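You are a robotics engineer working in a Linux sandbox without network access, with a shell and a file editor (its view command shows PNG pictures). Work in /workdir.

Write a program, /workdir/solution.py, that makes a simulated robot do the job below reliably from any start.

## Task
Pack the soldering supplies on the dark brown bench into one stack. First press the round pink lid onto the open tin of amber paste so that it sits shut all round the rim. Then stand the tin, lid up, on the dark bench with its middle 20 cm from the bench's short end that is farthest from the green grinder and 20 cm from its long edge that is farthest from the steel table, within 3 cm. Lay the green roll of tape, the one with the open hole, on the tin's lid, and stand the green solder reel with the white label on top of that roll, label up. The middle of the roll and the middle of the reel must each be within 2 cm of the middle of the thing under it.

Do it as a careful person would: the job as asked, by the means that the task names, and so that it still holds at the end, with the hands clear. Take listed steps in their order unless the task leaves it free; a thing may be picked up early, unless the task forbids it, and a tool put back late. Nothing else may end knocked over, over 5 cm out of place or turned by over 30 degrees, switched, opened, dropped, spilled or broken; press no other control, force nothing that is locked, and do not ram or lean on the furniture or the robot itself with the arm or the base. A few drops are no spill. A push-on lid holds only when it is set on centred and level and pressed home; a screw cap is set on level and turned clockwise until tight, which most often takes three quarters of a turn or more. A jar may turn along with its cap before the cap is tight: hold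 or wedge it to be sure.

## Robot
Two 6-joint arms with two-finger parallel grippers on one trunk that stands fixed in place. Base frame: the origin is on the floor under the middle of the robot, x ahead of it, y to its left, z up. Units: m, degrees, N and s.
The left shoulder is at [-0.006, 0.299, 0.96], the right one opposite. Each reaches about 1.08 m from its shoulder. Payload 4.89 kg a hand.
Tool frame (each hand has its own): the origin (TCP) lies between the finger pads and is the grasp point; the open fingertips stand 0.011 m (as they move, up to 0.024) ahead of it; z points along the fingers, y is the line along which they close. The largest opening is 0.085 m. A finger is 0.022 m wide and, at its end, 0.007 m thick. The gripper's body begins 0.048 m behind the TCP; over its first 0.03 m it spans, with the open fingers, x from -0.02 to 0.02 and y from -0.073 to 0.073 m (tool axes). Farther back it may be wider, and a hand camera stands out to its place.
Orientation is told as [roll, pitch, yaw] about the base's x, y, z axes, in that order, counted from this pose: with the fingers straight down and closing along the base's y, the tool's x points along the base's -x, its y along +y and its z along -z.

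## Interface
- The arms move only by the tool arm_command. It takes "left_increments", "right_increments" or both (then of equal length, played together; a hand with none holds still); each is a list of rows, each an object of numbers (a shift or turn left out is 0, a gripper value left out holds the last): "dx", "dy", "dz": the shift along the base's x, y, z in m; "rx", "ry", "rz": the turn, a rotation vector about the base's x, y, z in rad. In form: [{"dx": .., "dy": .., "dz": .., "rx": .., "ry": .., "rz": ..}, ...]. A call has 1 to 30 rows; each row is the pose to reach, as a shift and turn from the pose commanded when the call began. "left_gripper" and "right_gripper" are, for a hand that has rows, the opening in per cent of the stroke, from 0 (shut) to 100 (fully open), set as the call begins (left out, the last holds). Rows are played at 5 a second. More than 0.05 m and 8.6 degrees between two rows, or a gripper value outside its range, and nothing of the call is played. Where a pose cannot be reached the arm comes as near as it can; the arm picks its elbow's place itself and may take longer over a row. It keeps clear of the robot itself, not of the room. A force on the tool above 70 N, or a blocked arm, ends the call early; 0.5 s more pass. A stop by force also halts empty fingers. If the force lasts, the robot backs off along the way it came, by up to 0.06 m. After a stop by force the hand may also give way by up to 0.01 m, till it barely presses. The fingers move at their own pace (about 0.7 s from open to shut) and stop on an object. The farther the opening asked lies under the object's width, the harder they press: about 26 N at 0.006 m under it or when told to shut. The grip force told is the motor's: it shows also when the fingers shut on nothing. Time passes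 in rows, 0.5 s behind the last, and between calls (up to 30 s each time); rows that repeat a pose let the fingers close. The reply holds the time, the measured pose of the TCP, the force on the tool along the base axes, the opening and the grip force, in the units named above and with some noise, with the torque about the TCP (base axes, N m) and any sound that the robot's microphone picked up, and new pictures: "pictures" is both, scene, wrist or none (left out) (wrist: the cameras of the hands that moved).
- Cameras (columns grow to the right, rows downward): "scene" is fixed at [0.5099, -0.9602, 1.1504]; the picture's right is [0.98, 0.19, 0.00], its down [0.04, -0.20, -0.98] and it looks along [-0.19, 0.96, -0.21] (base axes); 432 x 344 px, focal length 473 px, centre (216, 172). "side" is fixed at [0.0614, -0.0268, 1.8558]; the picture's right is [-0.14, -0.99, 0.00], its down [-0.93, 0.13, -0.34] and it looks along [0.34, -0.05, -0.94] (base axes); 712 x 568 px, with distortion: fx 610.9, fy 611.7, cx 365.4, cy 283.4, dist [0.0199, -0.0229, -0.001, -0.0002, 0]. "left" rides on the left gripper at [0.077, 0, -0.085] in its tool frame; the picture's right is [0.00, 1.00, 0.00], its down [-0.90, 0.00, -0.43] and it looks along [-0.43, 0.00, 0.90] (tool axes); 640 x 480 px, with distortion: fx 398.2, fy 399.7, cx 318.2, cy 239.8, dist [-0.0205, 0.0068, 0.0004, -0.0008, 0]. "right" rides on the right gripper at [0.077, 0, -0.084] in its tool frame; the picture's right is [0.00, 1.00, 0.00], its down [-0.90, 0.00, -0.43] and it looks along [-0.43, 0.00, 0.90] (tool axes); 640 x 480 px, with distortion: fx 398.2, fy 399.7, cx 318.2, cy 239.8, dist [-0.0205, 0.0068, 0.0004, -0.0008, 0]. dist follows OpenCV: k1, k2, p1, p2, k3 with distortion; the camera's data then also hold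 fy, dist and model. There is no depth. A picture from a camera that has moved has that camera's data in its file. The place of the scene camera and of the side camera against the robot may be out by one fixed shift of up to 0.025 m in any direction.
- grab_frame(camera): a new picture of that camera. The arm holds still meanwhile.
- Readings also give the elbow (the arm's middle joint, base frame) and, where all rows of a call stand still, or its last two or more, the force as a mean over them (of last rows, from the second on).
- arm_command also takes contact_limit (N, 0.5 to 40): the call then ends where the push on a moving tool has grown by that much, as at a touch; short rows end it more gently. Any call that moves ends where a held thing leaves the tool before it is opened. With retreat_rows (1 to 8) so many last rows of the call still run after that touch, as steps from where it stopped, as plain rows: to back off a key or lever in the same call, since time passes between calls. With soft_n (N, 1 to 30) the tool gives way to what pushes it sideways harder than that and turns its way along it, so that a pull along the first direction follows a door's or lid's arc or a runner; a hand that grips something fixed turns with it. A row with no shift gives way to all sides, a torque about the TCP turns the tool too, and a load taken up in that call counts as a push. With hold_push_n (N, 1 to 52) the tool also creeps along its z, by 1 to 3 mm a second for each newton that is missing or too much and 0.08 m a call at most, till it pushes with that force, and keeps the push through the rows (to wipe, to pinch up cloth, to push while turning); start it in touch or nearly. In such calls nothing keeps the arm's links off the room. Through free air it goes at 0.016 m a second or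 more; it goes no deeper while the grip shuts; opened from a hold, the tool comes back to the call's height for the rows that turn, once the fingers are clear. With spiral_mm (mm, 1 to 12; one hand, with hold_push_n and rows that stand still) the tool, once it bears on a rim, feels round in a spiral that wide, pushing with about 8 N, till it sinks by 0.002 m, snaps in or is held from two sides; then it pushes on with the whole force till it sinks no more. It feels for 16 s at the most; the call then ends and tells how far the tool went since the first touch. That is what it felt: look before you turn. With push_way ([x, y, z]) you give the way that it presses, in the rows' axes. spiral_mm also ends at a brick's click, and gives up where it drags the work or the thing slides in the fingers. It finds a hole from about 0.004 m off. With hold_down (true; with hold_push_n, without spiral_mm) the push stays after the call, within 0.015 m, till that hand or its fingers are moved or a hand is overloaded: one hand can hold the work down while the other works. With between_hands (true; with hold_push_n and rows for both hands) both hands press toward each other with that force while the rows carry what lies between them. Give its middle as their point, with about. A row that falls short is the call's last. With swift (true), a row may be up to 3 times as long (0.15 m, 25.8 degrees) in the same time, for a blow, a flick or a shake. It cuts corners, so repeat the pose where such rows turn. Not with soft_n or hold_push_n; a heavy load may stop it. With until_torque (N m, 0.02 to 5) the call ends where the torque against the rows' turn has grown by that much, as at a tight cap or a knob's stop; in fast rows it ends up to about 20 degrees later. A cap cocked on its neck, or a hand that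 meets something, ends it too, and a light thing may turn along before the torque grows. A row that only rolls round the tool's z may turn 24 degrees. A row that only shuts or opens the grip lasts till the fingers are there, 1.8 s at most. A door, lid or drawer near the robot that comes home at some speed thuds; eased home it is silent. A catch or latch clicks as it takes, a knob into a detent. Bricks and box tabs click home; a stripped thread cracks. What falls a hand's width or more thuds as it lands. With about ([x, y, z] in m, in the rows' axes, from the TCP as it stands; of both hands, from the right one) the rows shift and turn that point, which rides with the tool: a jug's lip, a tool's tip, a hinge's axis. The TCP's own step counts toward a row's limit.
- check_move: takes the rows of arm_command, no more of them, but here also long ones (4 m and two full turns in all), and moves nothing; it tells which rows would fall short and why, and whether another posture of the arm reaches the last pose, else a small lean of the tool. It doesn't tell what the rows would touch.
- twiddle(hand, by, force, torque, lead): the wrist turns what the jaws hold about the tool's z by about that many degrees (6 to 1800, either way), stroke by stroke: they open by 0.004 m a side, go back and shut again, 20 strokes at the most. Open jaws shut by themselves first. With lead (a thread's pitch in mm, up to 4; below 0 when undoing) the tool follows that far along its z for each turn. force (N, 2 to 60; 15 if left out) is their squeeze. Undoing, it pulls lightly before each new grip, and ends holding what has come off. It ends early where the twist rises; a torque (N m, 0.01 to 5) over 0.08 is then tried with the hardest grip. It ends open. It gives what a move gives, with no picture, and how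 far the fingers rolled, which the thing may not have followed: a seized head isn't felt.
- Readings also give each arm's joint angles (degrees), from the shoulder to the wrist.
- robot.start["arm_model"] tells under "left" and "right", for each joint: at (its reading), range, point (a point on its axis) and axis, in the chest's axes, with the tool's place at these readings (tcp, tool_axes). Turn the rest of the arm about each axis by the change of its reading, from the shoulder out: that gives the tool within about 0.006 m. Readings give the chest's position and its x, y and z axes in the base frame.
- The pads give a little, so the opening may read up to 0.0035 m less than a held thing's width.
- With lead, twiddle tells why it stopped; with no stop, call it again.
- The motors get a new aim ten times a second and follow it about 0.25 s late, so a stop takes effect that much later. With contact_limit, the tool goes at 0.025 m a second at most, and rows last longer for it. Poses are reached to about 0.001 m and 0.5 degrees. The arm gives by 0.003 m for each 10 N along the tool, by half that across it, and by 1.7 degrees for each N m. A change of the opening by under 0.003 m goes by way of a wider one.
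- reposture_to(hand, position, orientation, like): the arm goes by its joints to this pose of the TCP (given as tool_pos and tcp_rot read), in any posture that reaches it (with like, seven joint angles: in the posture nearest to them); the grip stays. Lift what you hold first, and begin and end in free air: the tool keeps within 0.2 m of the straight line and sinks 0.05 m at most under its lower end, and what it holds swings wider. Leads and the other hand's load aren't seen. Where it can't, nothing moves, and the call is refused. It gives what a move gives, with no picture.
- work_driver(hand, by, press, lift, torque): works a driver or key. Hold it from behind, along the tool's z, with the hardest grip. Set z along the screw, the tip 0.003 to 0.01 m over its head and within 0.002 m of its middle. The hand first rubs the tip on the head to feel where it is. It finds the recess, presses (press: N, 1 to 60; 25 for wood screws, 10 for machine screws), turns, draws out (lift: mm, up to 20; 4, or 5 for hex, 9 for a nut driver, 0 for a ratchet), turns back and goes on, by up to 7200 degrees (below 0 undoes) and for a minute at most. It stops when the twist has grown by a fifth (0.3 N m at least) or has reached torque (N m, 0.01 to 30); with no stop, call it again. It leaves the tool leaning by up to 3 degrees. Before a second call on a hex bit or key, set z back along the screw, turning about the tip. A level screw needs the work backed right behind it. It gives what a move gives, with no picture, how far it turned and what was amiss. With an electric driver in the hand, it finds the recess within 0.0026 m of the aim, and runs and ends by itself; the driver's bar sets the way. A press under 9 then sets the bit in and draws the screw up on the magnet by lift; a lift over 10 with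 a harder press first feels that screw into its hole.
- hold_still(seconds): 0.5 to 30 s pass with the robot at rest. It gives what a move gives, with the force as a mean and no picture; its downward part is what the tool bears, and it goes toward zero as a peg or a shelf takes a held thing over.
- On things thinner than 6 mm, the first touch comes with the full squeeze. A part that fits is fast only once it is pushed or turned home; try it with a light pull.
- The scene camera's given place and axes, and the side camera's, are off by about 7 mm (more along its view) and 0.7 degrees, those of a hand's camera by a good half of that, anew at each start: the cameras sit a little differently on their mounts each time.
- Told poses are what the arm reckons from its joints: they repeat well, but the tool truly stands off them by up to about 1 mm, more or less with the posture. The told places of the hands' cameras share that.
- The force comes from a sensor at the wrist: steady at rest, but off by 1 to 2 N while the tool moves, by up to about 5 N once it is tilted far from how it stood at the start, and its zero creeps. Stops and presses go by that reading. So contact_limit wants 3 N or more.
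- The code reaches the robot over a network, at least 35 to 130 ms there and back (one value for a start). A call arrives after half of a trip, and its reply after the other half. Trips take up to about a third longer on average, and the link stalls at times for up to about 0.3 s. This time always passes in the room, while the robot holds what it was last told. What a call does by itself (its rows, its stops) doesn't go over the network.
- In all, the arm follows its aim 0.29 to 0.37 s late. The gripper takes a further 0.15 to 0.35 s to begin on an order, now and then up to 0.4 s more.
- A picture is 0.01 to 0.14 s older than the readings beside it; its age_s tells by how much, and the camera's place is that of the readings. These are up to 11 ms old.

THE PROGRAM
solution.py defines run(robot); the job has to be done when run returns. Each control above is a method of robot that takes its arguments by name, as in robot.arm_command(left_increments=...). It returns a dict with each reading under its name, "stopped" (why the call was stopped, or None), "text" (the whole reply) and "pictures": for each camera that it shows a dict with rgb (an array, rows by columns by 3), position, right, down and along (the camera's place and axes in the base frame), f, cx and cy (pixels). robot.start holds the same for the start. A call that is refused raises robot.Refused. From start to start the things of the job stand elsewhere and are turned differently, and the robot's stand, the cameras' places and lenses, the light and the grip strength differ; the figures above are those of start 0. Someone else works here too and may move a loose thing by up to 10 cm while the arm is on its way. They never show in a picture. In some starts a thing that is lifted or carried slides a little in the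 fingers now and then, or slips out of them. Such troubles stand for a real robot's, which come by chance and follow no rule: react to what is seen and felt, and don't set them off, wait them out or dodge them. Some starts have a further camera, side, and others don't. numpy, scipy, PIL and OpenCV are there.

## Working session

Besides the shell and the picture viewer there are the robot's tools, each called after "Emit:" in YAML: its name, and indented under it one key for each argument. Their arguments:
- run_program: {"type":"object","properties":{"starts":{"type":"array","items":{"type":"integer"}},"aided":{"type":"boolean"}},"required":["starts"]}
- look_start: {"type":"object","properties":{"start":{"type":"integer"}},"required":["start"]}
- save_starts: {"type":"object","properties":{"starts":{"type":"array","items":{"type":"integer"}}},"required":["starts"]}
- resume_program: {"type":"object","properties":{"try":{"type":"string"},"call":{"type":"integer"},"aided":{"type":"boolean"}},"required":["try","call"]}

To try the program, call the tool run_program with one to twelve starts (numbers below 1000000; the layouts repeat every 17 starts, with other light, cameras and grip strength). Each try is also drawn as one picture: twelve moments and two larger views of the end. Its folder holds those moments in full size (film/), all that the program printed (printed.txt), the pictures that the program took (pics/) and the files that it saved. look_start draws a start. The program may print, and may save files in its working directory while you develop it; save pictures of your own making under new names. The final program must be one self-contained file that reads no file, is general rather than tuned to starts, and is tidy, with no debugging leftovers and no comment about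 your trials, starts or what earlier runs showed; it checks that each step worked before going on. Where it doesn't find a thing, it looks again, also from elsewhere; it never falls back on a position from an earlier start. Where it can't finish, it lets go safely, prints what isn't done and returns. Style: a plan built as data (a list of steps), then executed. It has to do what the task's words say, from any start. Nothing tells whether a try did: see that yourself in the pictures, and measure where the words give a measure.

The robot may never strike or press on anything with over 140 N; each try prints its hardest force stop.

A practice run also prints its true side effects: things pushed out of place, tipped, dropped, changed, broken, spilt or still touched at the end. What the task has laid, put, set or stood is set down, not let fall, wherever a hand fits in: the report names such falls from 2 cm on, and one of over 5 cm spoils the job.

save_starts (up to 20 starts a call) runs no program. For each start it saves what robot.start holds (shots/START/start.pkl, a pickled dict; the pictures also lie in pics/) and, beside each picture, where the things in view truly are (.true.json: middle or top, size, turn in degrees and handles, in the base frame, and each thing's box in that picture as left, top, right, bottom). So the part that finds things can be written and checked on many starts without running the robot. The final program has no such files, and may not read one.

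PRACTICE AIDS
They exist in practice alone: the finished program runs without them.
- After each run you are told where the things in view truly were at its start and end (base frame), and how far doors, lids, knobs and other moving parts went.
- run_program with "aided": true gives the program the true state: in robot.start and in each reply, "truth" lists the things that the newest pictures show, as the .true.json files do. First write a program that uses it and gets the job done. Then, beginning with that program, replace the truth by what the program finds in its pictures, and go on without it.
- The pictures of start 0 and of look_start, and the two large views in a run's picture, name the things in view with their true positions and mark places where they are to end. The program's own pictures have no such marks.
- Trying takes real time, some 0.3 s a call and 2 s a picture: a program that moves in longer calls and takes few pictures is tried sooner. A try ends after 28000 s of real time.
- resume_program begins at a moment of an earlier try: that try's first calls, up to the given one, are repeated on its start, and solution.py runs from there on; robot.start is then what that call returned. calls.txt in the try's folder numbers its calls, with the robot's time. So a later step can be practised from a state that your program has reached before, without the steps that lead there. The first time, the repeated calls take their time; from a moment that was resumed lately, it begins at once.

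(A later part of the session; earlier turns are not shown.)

```bash
cd /workdir && ls && wc -l src/* && cat build.sh && cat src/a_head.py src/b_view.py
```

```text
build.sh
dbg.py
e1.py
e2.py
e3.py
e4.py
e5.py
e6.py
e7.py
e8.py
e9.py
inj.py
lib0.py
lib1.py
mont.py
old
pics
pics.py
runs
scen.py
shots
solution.py
src
start0
summ.py
t1.py
t2.py
t3.py
t4.py
t5.py
t6.py
t7.py
tv.py
v
  138 src/a_head.py
  233 src/b_view.py
   73 src/c_bench.py
  102 src/d_arm.py
  515 src/e_job.py
   54 src/f_plan.py
 1115 total
#!/bin/sh
cd /workdir; cat src/a_head.py src/b_view.py src/c_bench.py src/d_arm.py src/e_job.py src/f_plan.py > solution.py
for f in "$@"; do cat $f >> solution.py; done
python -c "compile(open('solution.py').read(),'s','exec')"
"""Pack the soldering supplies into one stack: lid on tin, tin to its spot, tape, reel.

The things are found with the hand cameras alone. Each is round and of a known size, so one
picture gives its place in space; a hand's camera is calibrated on the spot before that hand
grips anything. The steps are listed in PLAN, near the end of the file. Lengths are in m,
angles in degrees and forces in N, all in the base frame. A pose is the TCP's x, y, z, roll,
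pitch and yaw.
"""
import copy
import math
from collections import Counter
from collections.abc import Callable
from dataclasses import dataclass, replace

import cv2
import numpy as np
from scipy import ndimage
from scipy.optimize import least_squares
from scipy.spatial.transform import Rotation


# ---------------------------------------------------------------- the things

@dataclass(frozen=True)
class Kind:
    """A round thing: its size, where it is gripped and how it shows from above."""
    name: str
    radius: float
    height: float
    grip: float     # height of the TCP over its top when it is gripped
    circle: float   # radius of the sharp circle on its top face by which it is measured
    channel: int    # the colour channel in which that circle shows best
    ridge: bool     # the circle is a bright line, not the edge of a bright area
    pattern: tuple  # rings (from, to, colour, share of that colour; 0 for none of it)


TIN = Kind("open tin", 0.038, 0.020, 0.001, 0.03725, 2, True,
           ((0, 0.030, "amber", 0.9), (0.042, 0.047, "amber", 0)))
LID = Kind("lid", 0.040, 0.004, 0.0085, 0.0385, 1, False,
           ((0, 0.024, "maroon", 0.35), (0.031, 0.037, "pale", 0.9), (0.043, 0.047, "pale", 0)))
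SHUT_TIN = replace(LID, name="shut tin", height=TIN.height + LID.height, grip=-0.003)
TAPE = Kind("tape", 0.031, 0.019, 0.003, 0.0205, 0, False,
            ((0, 0.015, "green", 0), (0.017, 0.021, "amber", 0.4), (0.023, 0.029, "green", 0.95)))
REEL = Kind("reel", 0.028, 0.032, -0.006, 0.020, 0, False,
            ((0, 0.016, "pale", 0.9), (0.022, 0.027, "green", 0.85)))

WIRE_REACH = 0.06     # the loose end of the solder stands out this far from the reel's axis
CLUTTER_HEIGHT = 0.07  # taken for whatever else is on the bench

STROKE = 0.085
FINGERTIPS = 0.011    # how far the open fingertips stand ahead of the TCP
CAMERA = np.array([0.077, 0.0, -0.085])       # a hand camera's nominal place in the tool frame
CAMERA_AIM = np.array([-0.43, 0.0, 0.903])    # and the way it looks


class Setback(Exception):
    """Something went wrong that a fresh attempt may mend."""


# ---------------------------------------------------------------- geometry

UP = np.array([0.0, 0.0, 1.0])
HAND_DOWN = np.diag([-1.0, 1.0, -1.0])

# The map of the bench: rows run along x, columns along y.
CELL = 0.002
MAP_X = np.arange(0.1, 1.0, CELL)
MAP_Y = np.arange(-0.6, 0.6, CELL)
MAP = np.stack(np.meshgrid(MAP_X, MAP_Y, indexing="ij"), -1)


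def norm(v):
    return float(np.linalg.norm(v))


def at_height(xy, z):
    """Points with the x and y of xy, at height z."""
    xy = np.asarray(xy, float)[..., :2]
    return np.concatenate([xy, np.full(xy.shape[:-1] + (1,), z)], -1)


def heading(angle):
    """The level direction at that angle from the x axis."""
    return np.stack([np.cos(np.radians(angle)), np.sin(np.radians(angle))], -1)


def axes_of(pose):
    return Rotation.from_euler("xyz", pose[3:], degrees=True).as_matrix() @ HAND_DOWN


def pose_with(point, in_tool, yaw, pitch=0.0):
    """The pose that brings a point of the tool frame to a point in space."""
    pose = np.r_[point, 0.0, pitch, yaw]
    pose[:3] -= axes_of(pose) @ in_tool
    return pose


def raised(pose, by):
    return pose + by * np.eye(6)[2]


def between(start, corners, step, turn=7.0):
    """Poses from start through the corners, at most step and turn apart."""
    poses = []
    for end in corners:
        count = math.ceil(max(norm((end - start)[:3]) / step, norm((end - start)[3:]) / turn))
        poses += list(np.linspace(start, end, max(count, 1) + 1)[1:])
        start = end
    return poses


def on_map(layer, xy):
    """The values of a map layer at the points xy."""
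    cells = (np.asarray(xy)[..., :2] - MAP[0, 0]) / CELL
    rows, columns = np.moveaxis(np.rint(cells).astype(int), -1, 0)
    return layer[rows.clip(0, len(MAP_X) - 1), columns.clip(0, len(MAP_Y) - 1)]


def map_distance(xy):
    """A map layer of the distance from xy."""
    return np.linalg.norm(MAP - xy[:2], axis=-1)


def room_around(taken):
    """A map layer of the distance from the nearest taken cell, negative among them."""
    taken = np.pad(taken, 1, constant_values=False)
    taken[0, 0] = True
    room = ndimage.distance_transform_edt(~taken) - ndimage.distance_transform_edt(taken)
    return room[1:-1, 1:-1] * CELL


def ring(inner, outer):
    """A kernel of the map's cells between two radii."""
    reach = np.arange(-round(outer / CELL), round(outer / CELL) + 1) * CELL
    radius = np.hypot(reach[:, None], reach)
    return ((radius >= inner) & (radius <= outer)).astype(np.uint8)


# ---------------------------------------------------------------- seeing

@dataclass
class Disc:
    """The top face of a thing: its middle, its normal and the pixels on its circle."""
    top: np.ndarray
    normal: np.ndarray
    pixels: np.ndarray = None

    @property
    def xy(self):
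        return self.top[:2]

    @property
    def tilt(self):
        return math.degrees(math.acos(min(1.0, self.normal[2])))


class View:
    """A hand camera's picture, with the pose of the hand that took it."""

    def __init__(self, picture, pose, opening, bench_z, mount=None):
        self.rgb = np.asarray(picture["rgb"], np.float32)
        self.focal = np.array([picture["f"], picture.get("fy", picture["f"])], float)
        self.centre = np.array([picture["cx"], picture["cy"]], float)
        self.dist = np.asarray(picture.get("dist", np.zeros(5)), float)
        self.tool_pos, self.tool_axes = pose[:3], axes_of(pose)
        told = np.column_stack([picture["right"], picture["down"], picture["along"]])
        self.told_axes = Rotation.from_matrix(told).as_matrix()
        self.told_mount = np.r_[(picture["position"] - self.tool_pos) @ self.tool_axes, 0, 0, 0]
        self.set_mount(self.told_mount if mount is None else mount)
        self.free = np.ones(self.rgb.shape[:2], np.uint8)
        self.hide_fingers(opening, margin=25 if mount is None else 5)
        self.balanced = cv2.GaussianBlur(self.rgb, (0, 0), 0.8) / self.bench_colour(bench_z)

    def set_mount(self, mount):
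        """mount: the camera's place in the tool frame, and its turn from the told axes."""
        self.pos = self.tool_pos + self.tool_axes @ mount[:3]
        self.axes = self.told_axes @ Rotation.from_rotvec(mount[3:]).as_matrix()

    def project(self, points):
        """Pixels of points in space; those far outside the view go far outside the picture."""
        local = (points - self.pos) @ self.axes
        x, y = np.moveaxis(local[..., :2] / np.maximum(local[..., 2:], 1e-3), -1, 0)
        k1, k2, p1, p2, k3 = self.dist
        r2 = np.minimum(x * x + y * y, 2.0)
        gain = 1 + r2 * (k1 + r2 * (k2 + r2 * k3))
        bent = np.stack([x * (gain + 2 * p1 * y) + p2 * (r2 + 2 * x * x),
                         y * (gain + 2 * p2 * x) + p1 * (r2 + 2 * y * y)], -1)
        return np.clip(bent * self.focal + self.centre, -5000, 5000)

    def straighten(self, pixels):
        """The directions of pixels in the camera's own axes."""
        matrix = np.array([[self.focal[0], 0, self.centre[0]],
                           [0, self.focal[1], self.centre[1]], [0, 0, 1]])
        flat = cv2.undistortPoints(pixels.reshape(-1, 1, 2), matrix, self.dist)
        return at_height(flat.reshape(-1, 2), 1.0)

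    def hide(self, corners, margin):
        """Leave out the pixels of a convex body, and a margin of pixels around them."""
        outline = cv2.convexHull(self.project(corners).astype(np.int32))
        self.free = self.free.copy()
        cv2.fillConvexPoly(self.free, outline, 0)
        cv2.polylines(self.free, [outline], True, 0, 2 * margin)

    def hide_fingers(self, opening, margin):
        inner = opening / 2
        outline = ((0.018, inner + 0.012), (-0.02, inner + 0.03), (-0.04, 0.075))
        for side in (-1, 1):
            corners = np.array([(x, side * y, z) for x in (-0.014, 0.014)
                                for z, outer in outline for y in (inner, outer)])
            self.hide(self.tool_pos + corners @ self.tool_axes.T, margin)

    def without(self, kind, disc, wire=(0, 0)):
        """The same view with a thing left out, and the reel's loose end if it points that way."""
        view = copy.copy(self)
        rim = disc.top + kind.radius * spokes_around(disc.normal)
        depth = disc.normal * (kind.height + 0.004)
        view.hide(np.r_[rim, rim - depth], 4)
        if kind is REEL:
            tip = disc.top + WIRE_REACH * at_height(wire, 0)
            view.hide(np.array([disc.top, tip, tip - depth, disc.top - depth]), 4)
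        return view

    def sample(self, image, points):
        """The image's values at a grid of points in space, and which of those are in sight."""
        pixels = self.project(points).astype(np.float32)
        return (cv2.remap(image, pixels, None, cv2.INTER_LINEAR, None, cv2.BORDER_REPLICATE),
                cv2.remap(self.free, pixels, None, cv2.INTER_NEAREST) > 0)

    def bench_colour(self, bench_z):
        """The prevailing dull colour ahead of the robot: it stands in for white balance."""
        values, seen = self.sample(self.rgb, at_height(MAP[MAP_X > 0.2][::2, ::2], bench_z))
        pixels = values[seen] if seen.sum() > 200 else self.rgb.reshape(-1, 3)
        red, green, blue = pixels.T
        dull = (green > 0.68 * red) & (green < 1.1 * red) & (blue > 0.6 * green)
        dull &= (blue < 1.05 * red) & (green > 25)
        if dull.sum() > 100:
            pixels = pixels[dull & (green < 1.5 * np.percentile(green[dull], 30))]
        return np.maximum(np.median(pixels, 0), 1)

    def colours(self, points):
        """Which of the points show each of the things' colours, and which are in sight."""
        values, seen = self.sample(self.balanced, points)
        red, green, blue = np.moveaxis(values, -1, 0)
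        return {"green": (green > 1.35 * red) & (green > 1.05 * blue),
                "amber": (green > 1.2) & (blue < 0.95 * green) & (red > 0.85 * green),
                "pale": (green > 1.55) & (blue > 0.95 * green) & (red > 0.65 * green),
                "maroon": (red > 1.25 * green) & (blue > 0.95 * green)}, seen

    def candidates(self, kind, z):
        """Places at height z that have the thing's rings of colour, the best first."""
        colours, seen = self.colours(at_height(MAP, z))
        score = np.ones(seen.shape, np.float32)
        for inner, outer, colour, share in kind.pattern:
            kernel = ring(inner, outer) / ring(inner, outer).sum()
            sight = cv2.filter2D(seen.astype(np.float32), -1, kernel)
            found = cv2.filter2D((colours[colour] & seen).astype(np.float32), -1, kernel)
            found /= np.maximum(sight, 0.25)
            score *= np.minimum(found / share, 1) if share else 1 - found
        score = cv2.GaussianBlur(score, (0, 0), 1.0)
        peaks = np.argwhere((score > 0.3) & (score == cv2.dilate(score, np.ones((15, 15)))))
        peaks = sorted(map(tuple, peaks), key=lambda cell: -score[cell])
        return [at_height(MAP[cell], z) for cell in peaks[:3]]

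    def trace(self, kind, top, normal, span):
        """Pixels on the thing's circle, sought within span of where it is thought to be."""
        spokes = spokes_around(normal)
        step = norm(top - self.pos) / self.focal[0] / 4
        margin = max(16, round(0.0025 / step))
        count = math.ceil(span / step) + margin
        radii = kind.circle + step * np.arange(-count, count + 1)
        plane = np.ascontiguousarray(self.rgb[..., kind.channel])
        profiles, seen = self.sample(plane, top + spokes[:, None] * radii[:, None])
        if kind.ridge:
            width = max(4.0, 0.0006 / step)
            profiles = ndimage.gaussian_filter1d(profiles, width, 1)
            response = -ndimage.gaussian_filter1d(profiles, width, 1, order=2) * 4 * width ** 2
        else:
            response = -ndimage.gaussian_filter1d(profiles, 3.0, 1, order=1) * 12
        best = response[:, margin:-margin].argmax(1) + margin
        rows = np.arange(len(best))
        before, peak, after = (response[rows, best + k] for k in (-1, 0, 1))
        good = (peak > 6) & (peak >= before) & (peak >= after)
        good &= seen[rows, best - 8] & seen[rows, best + 8]
        shift = 0.5 * (before - after) / np.minimum(before - 2 * peak + after, -1e-6)
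        radius = radii[best] + step * shift.clip(-1, 1)
        return self.project(top + spokes * radius[:, None])[good]

    def misses(self, radius, top, normal, directions):
        """By how many pixels the directions pass beside a circle in space."""
        rays = directions @ self.axes.T
        depth = ((top - self.pos) @ normal) / (rays @ normal)
        off = np.linalg.norm(self.pos + rays * depth[:, None] - top, axis=1) - radius
        return off * self.focal[0] / depth

    def measure(self, kind, top, normal=UP, fixed_z=False, tilts=False, span=0.008):
        """Fit the thing's circle near top. None if the picture doesn't bear it out."""
        def unpack(values):
            lean = np.r_[values[3:], 1.0] if tilts else UP
            return np.r_[values[:2], top[2] if fixed_z else values[2]], lean / norm(lean)

        values = np.r_[top, normal[:2] / normal[2]][:5 if tilts else 2 if fixed_z else 3]
        for reach in (span, span / 2, 0.002):
            pixels = self.trace(kind, *unpack(values), reach)
            if len(pixels) < 30:
                return None
            directions = self.straighten(pixels)
            for scale in (3.0, 0.7):
                fit = least_squares(lambda v: self.misses(kind.circle, *unpack(v), directions),
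                                    values, loss="cauchy", f_scale=scale, max_nfev=40,
                                    x_scale=np.r_[1, 1, 1, 30, 30][:len(values)])
                values = fit.x
            middle, lean = unpack(values)
            if norm((middle - top)[:2]) > 0.03 or abs(middle[2] - top[2]) > 0.06 or lean[2] < 0.7:
                return None
        close = abs(fit.fun) < 1.0 + 0.0003 * self.focal[0] / norm(top - self.pos)
        if close.sum() < max(35, 0.7 * len(pixels)):
            return None
        return Disc(middle, lean, pixels[close])

    def find(self, kind, feet):
        """The thing, wherever it stands in the view with its foot near one of the heights."""
        tops = []
        for foot in feet:
            for top in self.candidates(kind, foot + kind.height):
                disc = self.measure(kind, top)
                if disc:
                    return disc
                tops.append(top)
        return next(filter(None, (self.measure(kind, top, tilts=True) for top in tops)), None)

    def wire_direction(self, reel):
        """The way in which the loose end of the solder points; zero if it doesn't show."""
        angles = np.arange(360)
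        radii = np.linspace(REEL.radius + 0.008, WIRE_REACH - 0.006, 12)
        points = reel.xy + heading(angles)[:, None] * radii[:, None]
        values, seen = self.sample(self.balanced, at_height(points, reel.top[2] - REEL.height / 3))
        bright = values[..., 2] * seen
        ridge = bright - np.maximum(np.roll(bright, 6, 0), np.roll(bright, -6, 0))
        score = np.percentile(ndimage.maximum_filter1d(ridge, 7, 0, mode="wrap"), 25, axis=1)
        score = ndimage.uniform_filter1d(score, 5, mode="wrap")
        return heading(score.argmax()) * (score.max() > 0.3)


def spokes_around(normal):
    """Directions all round in the plane across a normal that points more or less up."""
    across = np.cross(normal, [1.0, 0, 0])
    across /= norm(across)
    return heading(np.arange(0, 360, 3)) @ np.array([across, np.cross(normal, across)])


def fit_mount(kind, sightings):
    """A camera's mount and the top of a thing, from (view, disc) pairs; None if they clash."""
    told = np.mean([view.told_mount for view, _ in sightings], 0)
    directions = [view.straighten(disc.pixels) for view, disc in sightings]

    def misses(values):
        for view, _ in sightings:
            view.set_mount(told + values[:6])
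        return [view.misses(values[9], values[6:9], UP, rays)
                for (view, _), rays in zip(sightings, directions)]

    def residuals(values):
        return np.concatenate(misses(values) + [values[:6] * 100])

    start = np.r_[np.zeros(6), sightings[0][1].top, kind.circle]
    values = least_squares(residuals, start, loss="soft_l1", f_scale=0.3, x_scale=1e-3).x
    if max(np.median(abs(off)) for off in misses(values)) > 0.9:
        return None
    return told + values[:6], values[6:9]
```

```bash
cd /workdir && cat src/c_bench.py src/d_arm.py
```

```text
# ---------------------------------------------------------------- the bench

class Bench:
    """The bench as the cameras have shown it: its height, a corner and what lies on it."""

    def __init__(self):
        self.z = 0.85
        self.z_seen = False
        self.corner = None
        self.inward = None  # from the corner: away from the short end, away from the long edge
        self.clutter = np.zeros(MAP.shape[:2], bool)
        self.slant = np.full(MAP.shape[:2], np.inf)  # of the view that showed each cell

    @property
    def surface(self):
        """Which cells lie inside the two edges that meet at the corner."""
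        if self.corner is None:
            return np.ones(MAP.shape[:2], bool)
        return ((MAP - self.corner) @ self.inward.T).min(-1) > 0.012

    def paint(self, view):
        """Note what is not bare bench, where this view shows it steeply or better than before."""
        values, seen = view.sample(view.balanced, at_height(MAP, self.z))
        shade = np.log(cv2.GaussianBlur(values, (0, 0), 0.7) + 0.05)
        coded = np.clip(shade * 60 + 128, 0, 255).astype(np.uint8)
        detail = cv2.absdiff(coded, cv2.medianBlur(coded, 15)).max(-1) / 60
        red, green, blue = np.moveaxis(shade, -1, 0)
        odd = (detail > 0.25) | (green > 0.7) | (abs(red - green) > 0.25) | (abs(blue - green) > 0.3)
        odd = cv2.morphologyEx((odd & seen).astype(np.uint8), cv2.MORPH_CLOSE, ring(0, 0.008))
        slant = map_distance(view.pos) / (view.pos[2] - self.z)
        better = ndimage.binary_erosion(seen, iterations=3) & (slant < np.maximum(self.slant, 0.5))
        self.clutter[better] = odd[better]
        self.slant[better] = slant[better]

    def find_corner(self, view):
        """Seek the corner from which the tin's spot is measured; tell whether the view has it.

        The grinder stands at the far end, so the short end is the one by the robot. The steel
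        table adjoins one long edge, so the other is the one with bare floor beyond it.
        """
        values, seen = view.sample(view.balanced, at_height(MAP, self.z))
        red, green, blue = np.moveaxis(np.log(cv2.GaussianBlur(values, (0, 0), 0.8) + 0.05), -1, 0)
        bare = seen & (abs(green) < 0.55) & (abs(red - green) < 0.2) & (abs(blue - green) < 0.25)

        def edge(outward, or_dark):
            def step(layer, cells):
                return np.roll(layer, -cells * np.array(outward), (0, 1))
            beyond = step(red - green, 2) - step(red - green, -2) > 0.22
            if or_dark:
                beyond |= step(green, 2) - step(green, -2) < -0.4
            return MAP[beyond & step(seen, 2) & step(bare, -2) & step(bare, -6)]

        def line(points, normal):
            offsets = np.sort(points @ normal)
            counts = np.searchsorted(offsets, offsets + 0.008) - np.arange(len(offsets))
            if not len(offsets):
                return 0, 0.0
            first = counts.argmax()
            return counts[first], offsets[first:first + counts[first]].mean()

        end, best = edge((-1, 0), True), 0
        for side in (-1, 1):
            long_edge = edge((0, side), False)
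            for angle in np.arange(-15, 15.1, 0.5):
                inward = heading(np.array([angle, angle - 90 * side]))
                across = line(end, inward[0])
                along = line(long_edge[long_edge @ inward[0] > across[1]], inward[1])
                counts, offsets = zip(across, along)
                if min(counts) > 130 and sum(counts) > best:
                    best, self.corner, self.inward = sum(counts), offsets @ inward, inward
        return best > 0


# ---------------------------------------------------------------- moving

class Arm:
    """One arm, with its gripper and its camera."""

    def __init__(self, robot, name, readings):
        self.robot, self.name = robot, name
        self.readings = readings  # the newest of each reading, shared by both arms
        self.side = 1 if name == "left" else -1
        self.mount = None         # of the camera, once it is calibrated

    @property
    def pose(self):
        return np.r_[self.readings[f"{self.name}_tool_pos"], self.readings[f"{self.name}_tcp_rot"]]

    @property
    def opening(self):
        return self.readings[f"{self.name}_grip_width"]

    @property
    def squeezes(self):
        return self.readings[f"{self.name}_finger_force"] > 4

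    def grips(self, kind):
        """Whether the fingers press on something as wide as the thing."""
        return self.squeezes and -0.006 < self.opening - 2 * kind.radius < 0.003

    def rows(self, poses):
        here = self.pose
        turns = Rotation.from_matrix([axes_of(pose) @ axes_of(here).T for pose in poses])
        steps = np.c_[np.array(poses)[:, :3] - here[:3], turns.as_rotvec()]
        return [dict(zip(("dx", "dy", "dz", "rx", "ry", "rz"), step)) for step in steps.tolist()]

    def command(self, rows, **options):
        reply = self.robot.arm_command(**{f"{self.name}_increments": rows}, **options)
        self.readings.update(reply)
        return reply

    def can_pass(self, *corners):
        """Whether the hand can go from where it is through these poses."""
        poses = between(self.pose, corners, step=0.3, turn=60)
        reply = self.robot.check_move(**{f"{self.name}_increments": self.rows(poses)})
        return "fall short" not in reply["text"]

    def move(self, *corners, step=0.045, **options):
        """Go straight from pose to pose, at most step a row; return the last reply."""
        poses = between(self.pose, corners, step)
        for first in range(0, len(poses), 30):
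            reply = self.command(self.rows(poses[first:first + 30]), **options)
            if reply["stopped"]:
                break
        return reply

    def go(self, *corners, step=0.045, within=0.005):
        """Move through free air, and mend the aim till x and y are within that distance."""
        for _ in range(6):
            stopped = self.move(*corners, step=step)["stopped"]
            if stopped:
                raise Setback(f"the {self.name} arm was stopped: {stopped}")
            off = (self.pose - corners[-1])[:3]
            if norm(off[:2]) < within and abs(off[2]) < 0.005:
                return
            corners = corners[-1:]
        if norm(off) > 0.003:
            raise Setback(f"the {self.name} hand did not get where it was sent")

    def feel_down(self, z, force=4.0, step=0.001):
        """Lower the TCP toward height z till it meets that force; return the last reply."""
        pose = self.pose
        return self.move(raised(pose, z - pose[2]), step=step, contact_limit=force)

    def set_opening(self, width):
        percent = float(np.clip(100 * width / STROKE, 0, 100))
        return self.command([{"dz": 0.0}] * 4, **{f"{self.name}_gripper": percent})

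    def view(self, bench_z):
        reply = self.robot.grab_frame(camera=self.name)
        self.readings.update(reply)
        return View(reply["pictures"][self.name], self.pose, self.opening, bench_z, self.mount)


@dataclass
class Load:
    """A thing in the hand: its top, its normal and the way its wire points, in the tool frame."""
    kind: Kind
    top: np.ndarray
    normal: np.ndarray
    wire: np.ndarray

    def disc(self, pose):
        """Where the thing is with the hand at that pose."""
        return Disc(pose[:3] + axes_of(pose) @ self.top, axes_of(pose) @ self.normal)

    def pose_for(self, foot, yaw):
        """The pose of the hand that has the thing level, with the middle of its foot there."""
        axes = axes_of(np.r_[foot, 0, 0, yaw])
        righting, _ = Rotation.align_vectors([UP], [axes @ self.normal])
        axes = righting.as_matrix() @ axes
        return np.r_[foot + self.kind.height * UP - axes @ self.top,
                     Rotation.from_matrix(axes @ HAND_DOWN).as_euler("xyz", degrees=True)]
```

```bash
cd /workdir && cat src/e_job.py
```

```text
# ---------------------------------------------------------------- the work

TRAVEL_HEIGHT = 0.11   # of an empty hand's TCP over the bench, at the least
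CARRY_HEIGHT = 0.04    # of a carried thing's foot: over the other supplies, yet no long fall
CARRY_STEP = 0.02
YAWS = np.arange(-120, 121, 5)  # that the wrists allow anywhere over the bench
MIDDLE = np.array([0.45, 0.0])  # where both hands reach well
LOOKOUTS = ((0.42, 0.2), (0.62, 0.2), (0.62, -0.12), (0.42, -0.12))  # y toward the arm's side

# Views that calibrate a camera: the thing's top in the tool frame, and the hand's yaw and pitch.
CALIBRATION_VIEWS = (((0.02, 0, 0.20), 0, 0), ((0, 0.07, 0.18), -80, 0), ((0.02, 0, 0.10), -80, 0),
                     ((0, 0, 0.12), 0, 20), ((0.02, 0, 0.10), 90, 0), ((0, -0.07, 0.18), 90, 0))


class Job:
    """What is known of the things, and the skills that the plan's steps are made of."""

    def __init__(self, robot):
        readings = dict(robot.start)
        self.arm, self.idle = Arm(robot, "left", readings), Arm(robot, "right", readings)
        self.bench = Bench()
        self.places = dict.fromkeys((TIN, LID, TAPE, REEL))  # where each was last seen, or None
        self.wire = np.zeros(2)  # the way in which the reel's loose end points
        self.view = None         # the newest
        self.load = None
        self.spot = None

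    # ------------------------------------------------------------ the two arms

    def over_the_top(self, pose):
        """Corners of a way to the pose that first rises clear of all that is on the bench."""
        here = self.arm.pose
        short = self.bench.z + TRAVEL_HEIGHT - here[2]
        return [raised(here, short), pose] if short > 0.003 else [pose]

    def travel(self, poses):
        """Take the empty hand to the first of the poses that it can reach, if any."""
        for pose in poses:
            pose = raised(pose, max(0.0, self.bench.z + TRAVEL_HEIGHT - pose[2]))
            if self.arm.can_pass(*self.over_the_top(pose)):
                self.arm.go(*self.over_the_top(pose))
                return True
        return False

    def park(self):
        self.arm.go(*self.over_the_top(np.r_[0.45, 0.45 * self.arm.side, 1.3, 0, 0, 0]))

    def change_arms(self):
        self.park()
        self.arm, self.idle = self.idle, self.arm

    def reaches(self, place):
        """Whether the working hand has room to work at a place, turned either way."""
        poses = [np.r_[place[:2], self.bench.z + TRAVEL_HEIGHT + 0.06, 0, 0, yaw]
                 for yaw in (-60, 60)]
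        return all(self.arm.can_pass(*self.over_the_top(pose), raised(pose, -0.155))
                   for pose in poses)

    def take_arm_for(self, *places):
        """Make an arm that reaches all the places the working one; tell whether there is one."""
        if all(map(self.reaches, places)):
            return True
        self.change_arms()
        return all(map(self.reaches, places))

    # ------------------------------------------------------------ looking

    def level(self, kind):
        """How high the thing's foot is over the bench."""
        return self.places[kind].top[2] - kind.height - self.bench.z

    def note_shut(self, shut):
        """Go on with the lid and the tin as one thing, or as two."""
        if shut and LID in self.places:
            self.places[SHUT_TIN] = self.places.pop(LID)
            del self.places[TIN]
        elif not shut and SHUT_TIN in self.places:
            self.places.update({LID: self.places.pop(SHUT_TIN), TIN: None})

    def look(self, kinds=None, view=None):
        """Take a picture and note where it shows the things; return those that it shows."""
        view = self.view = view or self.arm.view(self.bench.z)
        levels = (0, SHUT_TIN.height, SHUT_TIN.height + TAPE.height)
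        if not self.bench.z_seen:
            levels = (0, -0.05, 0.05, -0.1)
        found = {kind: view.find(kind, self.bench.z + np.array(levels))
                 for kind in kinds or self.places}
        found = {kind: disc for kind, disc in found.items() if disc}
        self.places.update(found)
        if found and not self.bench.z_seen:
            self.bench.z += min(map(self.level, found))
            self.bench.z_seen = True
        if REEL in found:
            self.wire = view.wire_direction(found[REEL])
        if self.bench.z_seen and not self.load:
            for kind, disc in self.places.items():
                view = view.without(kind, disc, self.wire) if disc else view
            self.bench.paint(view)
        return found

    def look_down_on(self, xy, distance=0.28):
        """Look at a place from as straight above as the arm allows; None if it can't."""
        point = at_height(xy, self.bench.z)
        poses = (pose_with(point, CAMERA + distance * share * CAMERA_AIM, yaw, pitch)
                 for share, pitch in ((1, 25), (0.85, 20), (0.85, 10), (0.85, 0), (0.7, 0))
                 for yaw in (0, -60 * self.arm.side))
        return self.look() if self.travel(poses) else None

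    def sweep(self):
        """Look over the whole bench, then again with the other hand; yield what each look finds."""
        for turn in range(2):
            if turn:
                self.change_arms()
            for x, y in LOOKOUTS:
                found = self.look_down_on((x, y * self.arm.side), 0.55)
                if found is not None:
                    yield found

    def survey(self):
        """Clear one arm away, and look till the bench and all the things are known."""
        self.change_arms()
        for count, _ in enumerate(self.sweep(), 1):
            if self.bench.corner is None and self.bench.z_seen:
                self.bench.find_corner(self.view)
            if count >= len(LOOKOUTS) and all(self.places.values()):
                return

    def locate(self, kind):
        """Look closely at a thing where it was last seen, and search for it if it is gone."""
        for distance in (0.28, 0.42) if self.places[kind] else ():
            if kind in (self.look_down_on(self.places[kind].xy, distance) or ()):
                break
        else:
            if not any(kind in found for found in self.sweep()):
                self.places[kind] = None
                raise Setback(f"the {kind.name} is nowhere to be seen")
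        if norm(self.view.pos - self.places[kind].top) > 0.3:
            self.look_down_on(self.places[kind].xy)
        if kind is SHUT_TIN and self.arm.mount is not None and self.level(kind) < -0.012:
            self.note_shut(False)
            raise Setback("the lid has come off")
        return self.places[kind]

    def calibrate(self, kind):
        """Find how the camera truly sits on the hand, from views all round one thing."""
        top, sightings = self.locate(kind).top, []
        for in_tool, yaw, pitch in CALIBRATION_VIEWS:
            poses = (pose_with(top, in_tool, yaw * share, pitch * share) for share in (1, 0.6))
            if self.travel(poses):
                view = self.arm.view(self.bench.z)
                disc = view.find(kind, [top[2] - kind.height])
                if disc and norm(disc.xy - top[:2]) < 0.025:
                    sightings.append((view, disc))
        fit = fit_mount(kind, sightings) if len(sightings) >= 4 else None
        if fit is None:
            raise Setback(f"the views of the {kind.name} do not agree")
        self.arm.mount, self.places[kind].top = fit
        if self.idle.mount is None:
            self.bench.z += self.level(kind)

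    def find_spot(self, from_edges):
        """The place at those distances from the short end and the long edge, seen twice alike."""
        earlier = self.bench.corner
        for _ in self.sweep():
            if self.bench.find_corner(self.view):
                if earlier is not None and norm(self.bench.corner - earlier) < 0.03:
                    return self.bench.corner + np.array(from_edges) @ self.bench.inward
                earlier = self.bench.corner
        raise Setback("the bench's corner cannot be made out")

    def inspect_stack(self):
        """Look at the stack afresh, and forget the place of what is no longer in it."""
        found = self.look_down_on(self.spot)
        if found is None:
            raise Setback("the hand cannot get a view of the stack")
        for kind in (REEL, TAPE, SHUT_TIN):
            disc = self.places.get(kind)
            if not disc or kind in found or norm(disc.xy - self.spot) > 0.05:
                continue
            if not any(other in found for other in self.lying_on(kind)):
                self.places[kind] = None
                continue
            # A covered thing is known by what it holds up, and the lid by its rim besides.
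            rim = kind is SHUT_TIN and self.view.measure(kind, disc.top, fixed_z=True)
            found[kind] = self.places[kind] = rim or disc

    # ------------------------------------------------------------ room to work

    def heights(self, but):
        """A map layer of how high things stand on the bench, but for one of them."""
        clutter = (self.bench.clutter & self.bench.surface).astype(np.uint8)
        layer = np.zeros(clutter.shape)
        for kind, disc in self.places.items():
            if disc:
                off = map_distance(disc.xy) - kind.radius
                for reach in np.arange(kind.radius, WIRE_REACH, CELL) if kind is REEL else ():
                    off = np.minimum(off, map_distance(disc.xy + reach * self.wire) - CELL)
                clutter[off < 0.004] = 0
                if kind is not but:
                    layer = np.maximum(layer, (off < 0) * (disc.top[2] - self.bench.z))
        clutter = cv2.morphologyEx(clutter, cv2.MORPH_CLOSE, ring(0, 0.025))
        return np.maximum(layer, clutter * CLUTTER_HEIGHT)

    def room_by_yaw(self, kind, foot):
        """For each of YAWS, the room around a hand that grips a thing with its foot there."""
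        heights = self.heights(but=kind)
        tcp = foot[2] + kind.height + kind.grip - self.bench.z
        gap = min(STROKE / 2, kind.radius + 0.008)
        # Fingers, knuckles and camera: their extent along the heading and across, and underside.
        parts = (((-0.011, 0.011), (gap, gap + 0.011), tcp - 0.018),
                 ((-0.016, 0.016), (gap, gap + 0.028), tcp + 0.018),
                 ((-0.1, -0.055), (0, 0.025), tcp + 0.055))
        room = np.full(len(YAWS), 0.025)
        ahead, left = heading(YAWS)[:, None], heading(YAWS + 90)[:, None]
        for along, across, underside in parts:
            a, b = np.array([(a, side * b) for a in np.linspace(*along, 5)
                             for b in np.linspace(*across, 4) for side in (-1, 1)]).T[..., None]
            layer = room_around(heights > max(underside, 0.001))
            room = np.minimum(room, on_map(layer, foot[:2] + a * ahead + b * left).min(1))
        return room

    def carry_heights(self):
        """A map layer of the height over the bench at which the load's foot passes safely."""
        heights = cv2.dilate(self.heights(but=self.load.kind), ring(0, 0.066))
        return np.maximum(heights + 0.008, CARRY_HEIGHT)

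    def free_place(self, kind, near):
        """A bare place for a thing, not far from near and away from the tin's spot."""
        taken = (self.heights(but=kind) > 0) | ~self.bench.surface | (self.bench.slant > 1)
        if self.spot is not None:
            taken |= map_distance(self.spot) < SHUT_TIN.radius
        room = np.minimum(room_around(taken), kind.radius + 0.045)
        worth = 10 * room - map_distance(near) - 2 * np.maximum(map_distance(MIDDLE) - 0.15, 0)
        return MAP[np.unravel_index(worth.argmax(), worth.shape)]

    def lying_on(self, kind):
        """The things that rest on a thing."""
        lower = self.places[kind]
        return [other for other, disc in self.places.items()
                if disc and norm(disc.xy - lower.xy) < kind.radius + other.radius - 0.008
                and disc.top[2] > lower.top[2] + other.height / 2]

    def in_the_way(self, kind, foot, base):
        """The things that take up room which a thing needs with its foot there, on the base."""
        return [other for other, disc in self.places.items()
                if disc and other not in (kind, base) and disc.top[2] > foot[2] - 0.003
                and norm(disc.xy - foot[:2]) < kind.radius + other.radius + 0.006]

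    # ------------------------------------------------------------ picking up

    def pick_up(self, kind):
        """Grip a thing from above, where it was last seen, and lift it."""
        arm, disc = self.arm, self.places[kind]
        if arm.mount is None:
            raise Setback(f"the {kind.name} was found only by the other hand")
        wire = self.wire * (kind is REEL)
        room = self.room_by_yaw(kind, disc.top - kind.height * UP)
        if wire.any():
            room = np.minimum(room, (kind.radius + 0.008) * abs(heading(YAWS) @ wire) - 0.011)
        grips = (np.r_[disc.top + kind.grip * UP, 0, 0, yaw] for yaw in best_yaws(room))
        grip = next((pose for pose in grips
                     if arm.can_pass(*self.over_the_top(raised(pose, 0.1)), pose)), None)
        if grip is None:
            raise Setback(f"the {arm.name} hand cannot get at the {kind.name}")
        arm.set_opening(2 * kind.radius + 0.016)
        arm.go(*self.over_the_top(raised(grip, 0.1)))
        seen = self.look().get(kind)
        if not seen or norm(seen.xy - disc.xy) > 0.01:
            raise Setback(f"the {kind.name} is not where it was")
        grip[:3] = seen.top + kind.grip * UP
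        arm.go(raised(grip, 0.03), step=0.02, within=0.0008)
        self.straddle(kind, grip[2])
        pose = arm.pose
        seen = arm.view(self.bench.z).measure(kind, seen.top, seen.normal, tilts=True)
        if not seen or norm(seen.xy - pose[:2]) > 0.008:
            raise Setback(f"the {kind.name} is not between the fingers")
        arm.set_opening(2 * kind.radius - 0.009)
        if not arm.grips(kind):
            raise Setback(f"the fingers missed the {kind.name}")
        self.load = Load(kind, (seen.top - pose[:3]) @ axes_of(pose) * [1, 0, 1],
                         seen.normal @ axes_of(pose), at_height(wire, 0) @ axes_of(pose))
        self.haul(raised(arm.pose, 0.012), step=0.004)

    def straddle(self, kind, z):
        """Lower the open fingers beside a thing till the TCP is at z, or just off the bench."""
        arm = self.arm
        flat = z - FINGERTIPS < self.bench.z + 0.006
        if not arm.feel_down(z + 0.008, step=0.004)["stopped"]:
            touched = arm.feel_down(z - 0.007 if flat else z)["stopped"]
            if touched and arm.pose[2] < z + 0.002:
                arm.move(raised(arm.pose, 0.001))
                return
            if not touched and not flat:
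                return
        raise Setback(f"the fingers met something on the way down to the {kind.name}")

    # ------------------------------------------------------------ carrying

    def haul(self, *corners, step=CARRY_STEP, within=0.005):
        """Move with the load, and notice if it is lost."""
        try:
            self.arm.go(*corners, step=step, within=within)
        finally:
            self.check_grip()

    def check_grip(self):
        kind = self.load.kind
        if not self.arm.grips(kind):
            self.part_with_load()
            raise Setback(f"the {kind.name} slipped out of the fingers")

    def part_with_load(self):
        load, self.load = self.load, None
        self.places[load.kind] = load.disc(self.arm.pose)
        if load.kind is REEL:
            self.wire = (axes_of(self.arm.pose) @ load.wire)[:2]

    def route(self, pose):
        """Corners of a way for the load to the pose: low, but over all that stands between."""
        here = self.arm.pose
        poses = np.array([here] + between(here, [pose], CARRY_STEP))
        needed = ndimage.maximum_filter1d(on_map(self.carry_heights(), poses), 3)
        needed += self.bench.z + self.load.kind.height + self.load.top[2]
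        poses[:, 2] = np.maximum(poses[:, 2], needed)
        return poses

    def check_load(self):
        """See how the thing sits in the fingers now; return the view without it."""
        view, load = self.arm.view(self.bench.z), self.load
        pose = self.arm.pose
        expected = load.disc(pose)
        self.check_grip()
        seen = view.measure(load.kind, expected.top, expected.normal, tilts=True)
        seen = seen or view.find(load.kind, [expected.top[2] - load.kind.height])
        if not seen or norm(seen.top - expected.top) > 0.025:
            raise Setback(f"the {load.kind.name} cannot be made out in the fingers")
        load.top, load.normal = (seen.top - pose[:3]) @ axes_of(pose), seen.normal @ axes_of(pose)
        if load.normal[2] > -math.cos(math.radians(20)):
            raise Setback(f"the {load.kind.name} hangs askew in the fingers")
        return view.without(load.kind, seen)

    # ------------------------------------------------------------ putting down

    def bring_over(self, foot, base=None):
        """Bring the load level and just over a point of the bench, or over the base thing.

        The hand stops first with its camera over that point, to see what is there now.
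        """
        load = self.load
        gap = max(0.012, self.bench.z + CARRY_HEIGHT - foot[2])

        def lookout(yaw):
            return load.pose_for(foot + at_height(CAMERA[0] * heading(yaw), gap), yaw)

        lifts = on_map(self.carry_heights(), foot[:2] + CAMERA[0] * heading(YAWS))
        yaws = best_yaws(self.room_by_yaw(load.kind, foot) - lifts / 8)
        yaw = next((yaw for yaw in yaws if self.arm.can_pass(
            raised(lookout(yaw), 0.04), load.pose_for(foot, yaw))), None)
        if yaw is None:
            raise Setback(f"the hand cannot bring the {load.kind.name} to its place")
        self.haul(*self.route(lookout(yaw)))
        found = self.look([kind for kind in self.places if kind is not load.kind],
                          self.check_load())
        if base:
            if base not in found or norm(found[base].top - foot) > 0.012:
                raise Setback(f"the {base.name} is not where it was")
            foot = found[base].top
        if self.in_the_way(load.kind, foot, base):
            raise Setback(f"there is no room for the {load.kind.name}")
        # A loose end draws a thing's middle its way, so the body goes a little the other way.
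        foot = foot - 0.004 * at_height(axes_of(self.arm.pose) @ load.wire, 0)
        self.haul(*self.route(load.pose_for(foot + gap * UP, yaw)),
                  load.pose_for(foot + 0.008 * UP, yaw))
        self.check_load()
        self.haul(load.pose_for(foot + 0.006 * UP, yaw), step=0.003,
                  within=0.0004 if load.kind is LID else 0.0015)
        return foot

    def touch_down(self, z):
        """Lower the load till it rests on something, likely at z; return how high its top is."""
        arm = self.arm
        for _ in range(2):
            arm.feel_down(arm.pose[2] - (self.load.disc(arm.pose).top[2] - self.bench.z) - 0.003)
            self.check_grip()
            top = self.load.disc(arm.pose).top[2]
            if top - self.load.kind.height < z + 0.004:
                break
        return top

    def let_go(self):
        """Open the fingers where they are, if they hold something, and rise."""
        arm = self.arm
        if arm.squeezes and arm.opening > 0.005:
            arm.set_opening(arm.opening + 0.016)
        if self.load:
            self.part_with_load()
        if arm.pose[2] < self.bench.z + TRAVEL_HEIGHT - 0.01:
            arm.move(raised(arm.pose, 0.02), step=0.005)
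            arm.move(raised(arm.pose, 0.08), step=0.03)
        if arm.opening < STROKE - 0.002:
            arm.set_opening(STROKE)

    def put_on_bench(self):
        """Set the load down on the bare bench under it. That also tells if the lid is on."""
        kind, top = self.load.kind, self.touch_down(self.bench.z)
        level = self.load.disc(self.arm.pose).tilt < 5
        self.let_go()
        if kind in (LID, SHUT_TIN) and level:
            self.note_shut(abs(top - self.bench.z - SHUT_TIN.height) < 0.008)

    def set_aside(self, kind, near):
        if not self.take_arm_for(self.places[kind].xy):
            raise Setback(f"no hand reaches the {kind.name}")
        if self.arm.mount is None:
            self.calibrate(kind)
        self.locate(kind)
        self.pick_up(kind)
        self.bring_over(at_height(self.free_place(kind, near), self.bench.z))
        self.put_on_bench()

    def recover(self):
        """Get the hand empty and clear after a setback, with a held thing set down safely."""
        try:
            if self.load:
                place = self.free_place(self.load.kind, self.arm.pose)
                self.haul(*self.route(np.r_[place, self.bench.z, self.arm.pose[3:]]))
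        finally:
            if self.load:
                self.put_on_bench()
            self.let_go()

    def fetch(self, kind, base=None):
        """Pick up a thing and bring it just over the base thing, or else over the tin's spot."""
        def foot():
            return self.places[base].top if base else at_height(self.spot, self.bench.z)

        for thing in filter(None, (kind, base)):
            if not self.places[thing]:
                self.locate(thing)
        for other in self.lying_on(kind):
            self.set_aside(other, self.places[other].xy)
        if not self.take_arm_for(self.places[kind].xy, foot()):
            self.set_aside(kind, MIDDLE)
            raise Setback(f"the {kind.name} has to go from one hand to the other")
        if self.arm.mount is None:
            self.calibrate(base if base is TIN and not self.lying_on(TIN) else kind)
        self.locate(kind)
        if base and not self.lying_on(base):
            expected = foot()
            if norm(self.locate(base).top - expected) > 0.015:
                raise Setback(f"the {base.name} is not where it was")
        for other in self.in_the_way(kind, foot(), base):
            self.set_aside(other, self.places[other].xy)
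            raise Setback(f"the {other.name} was in the way")
        self.pick_up(kind)
        return self.bring_over(foot(), base)

    # ------------------------------------------------------------ the steps and their checks

    def press_on(self, thing, onto):
        """Set the lid on the tin and press till it snaps: in the grip, else with shut fingers."""
        self.touch_down(self.fetch(thing, onto)[2])
        arm = self.arm
        snapped = "snap" in arm.feel_down(arm.pose[2] - 0.008, force=20, step=0.0005)["text"]
        self.let_go()
        lid = self.locate(thing)
        if abs(self.level(thing) - onto.height) > 0.005 or lid.tilt > 3:
            raise Setback("the lid does not lie level on the tin")
        if not snapped:
            snapped = self.push_down(lid)
        self.note_shut(snapped)
        if not snapped:
            raise Setback("the lid did not snap shut")

    def push_down(self, lid):
        """Press on the lid's middle with the shut fingertips; tell whether it snapped."""
        arm = self.arm
        arm.set_opening(0)
        arm.go(*self.over_the_top(np.r_[lid.top + 0.1 * UP, 0, 0, 0]))
        arm.go(np.r_[lid.top + 0.032 * UP, 0, 0, 0], step=0.02, within=0.001)
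        snapped = "snap" in arm.feel_down(lid.top[2] + 0.01, force=25)["text"]
        self.let_go()
        return snapped

    def is_shut(self, thing, onto):
        return SHUT_TIN in self.places

    def stand_on_spot(self, thing, from_edges):
        if self.spot is None:
            self.spot = self.find_spot(from_edges)
        self.fetch(thing)
        self.put_on_bench()
        self.inspect_stack()

    def is_on_spot(self, thing, from_edges):
        disc = self.places.get(thing)
        return bool(disc and self.spot is not None and norm(disc.xy - self.spot) < 0.02
                    and abs(self.level(thing)) < 0.01)

    def lay_on(self, thing, onto):
        self.touch_down(self.fetch(thing, onto)[2])
        self.let_go()
        self.inspect_stack()

    def lies_on(self, thing, onto):
        upper, lower = self.places.get(thing), self.places.get(onto)
        return bool(upper and lower and norm(upper.xy - lower.xy) < 0.01 and upper.tilt < 5
                    and abs(upper.top[2] - thing.height - lower.top[2]) < 0.008)


def best_yaws(room):
    """The better half of YAWS by their room; of equals, the least turned first."""
    return YAWS[np.argsort(2e-5 * abs(YAWS) - room)][:len(YAWS) // 2]
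```

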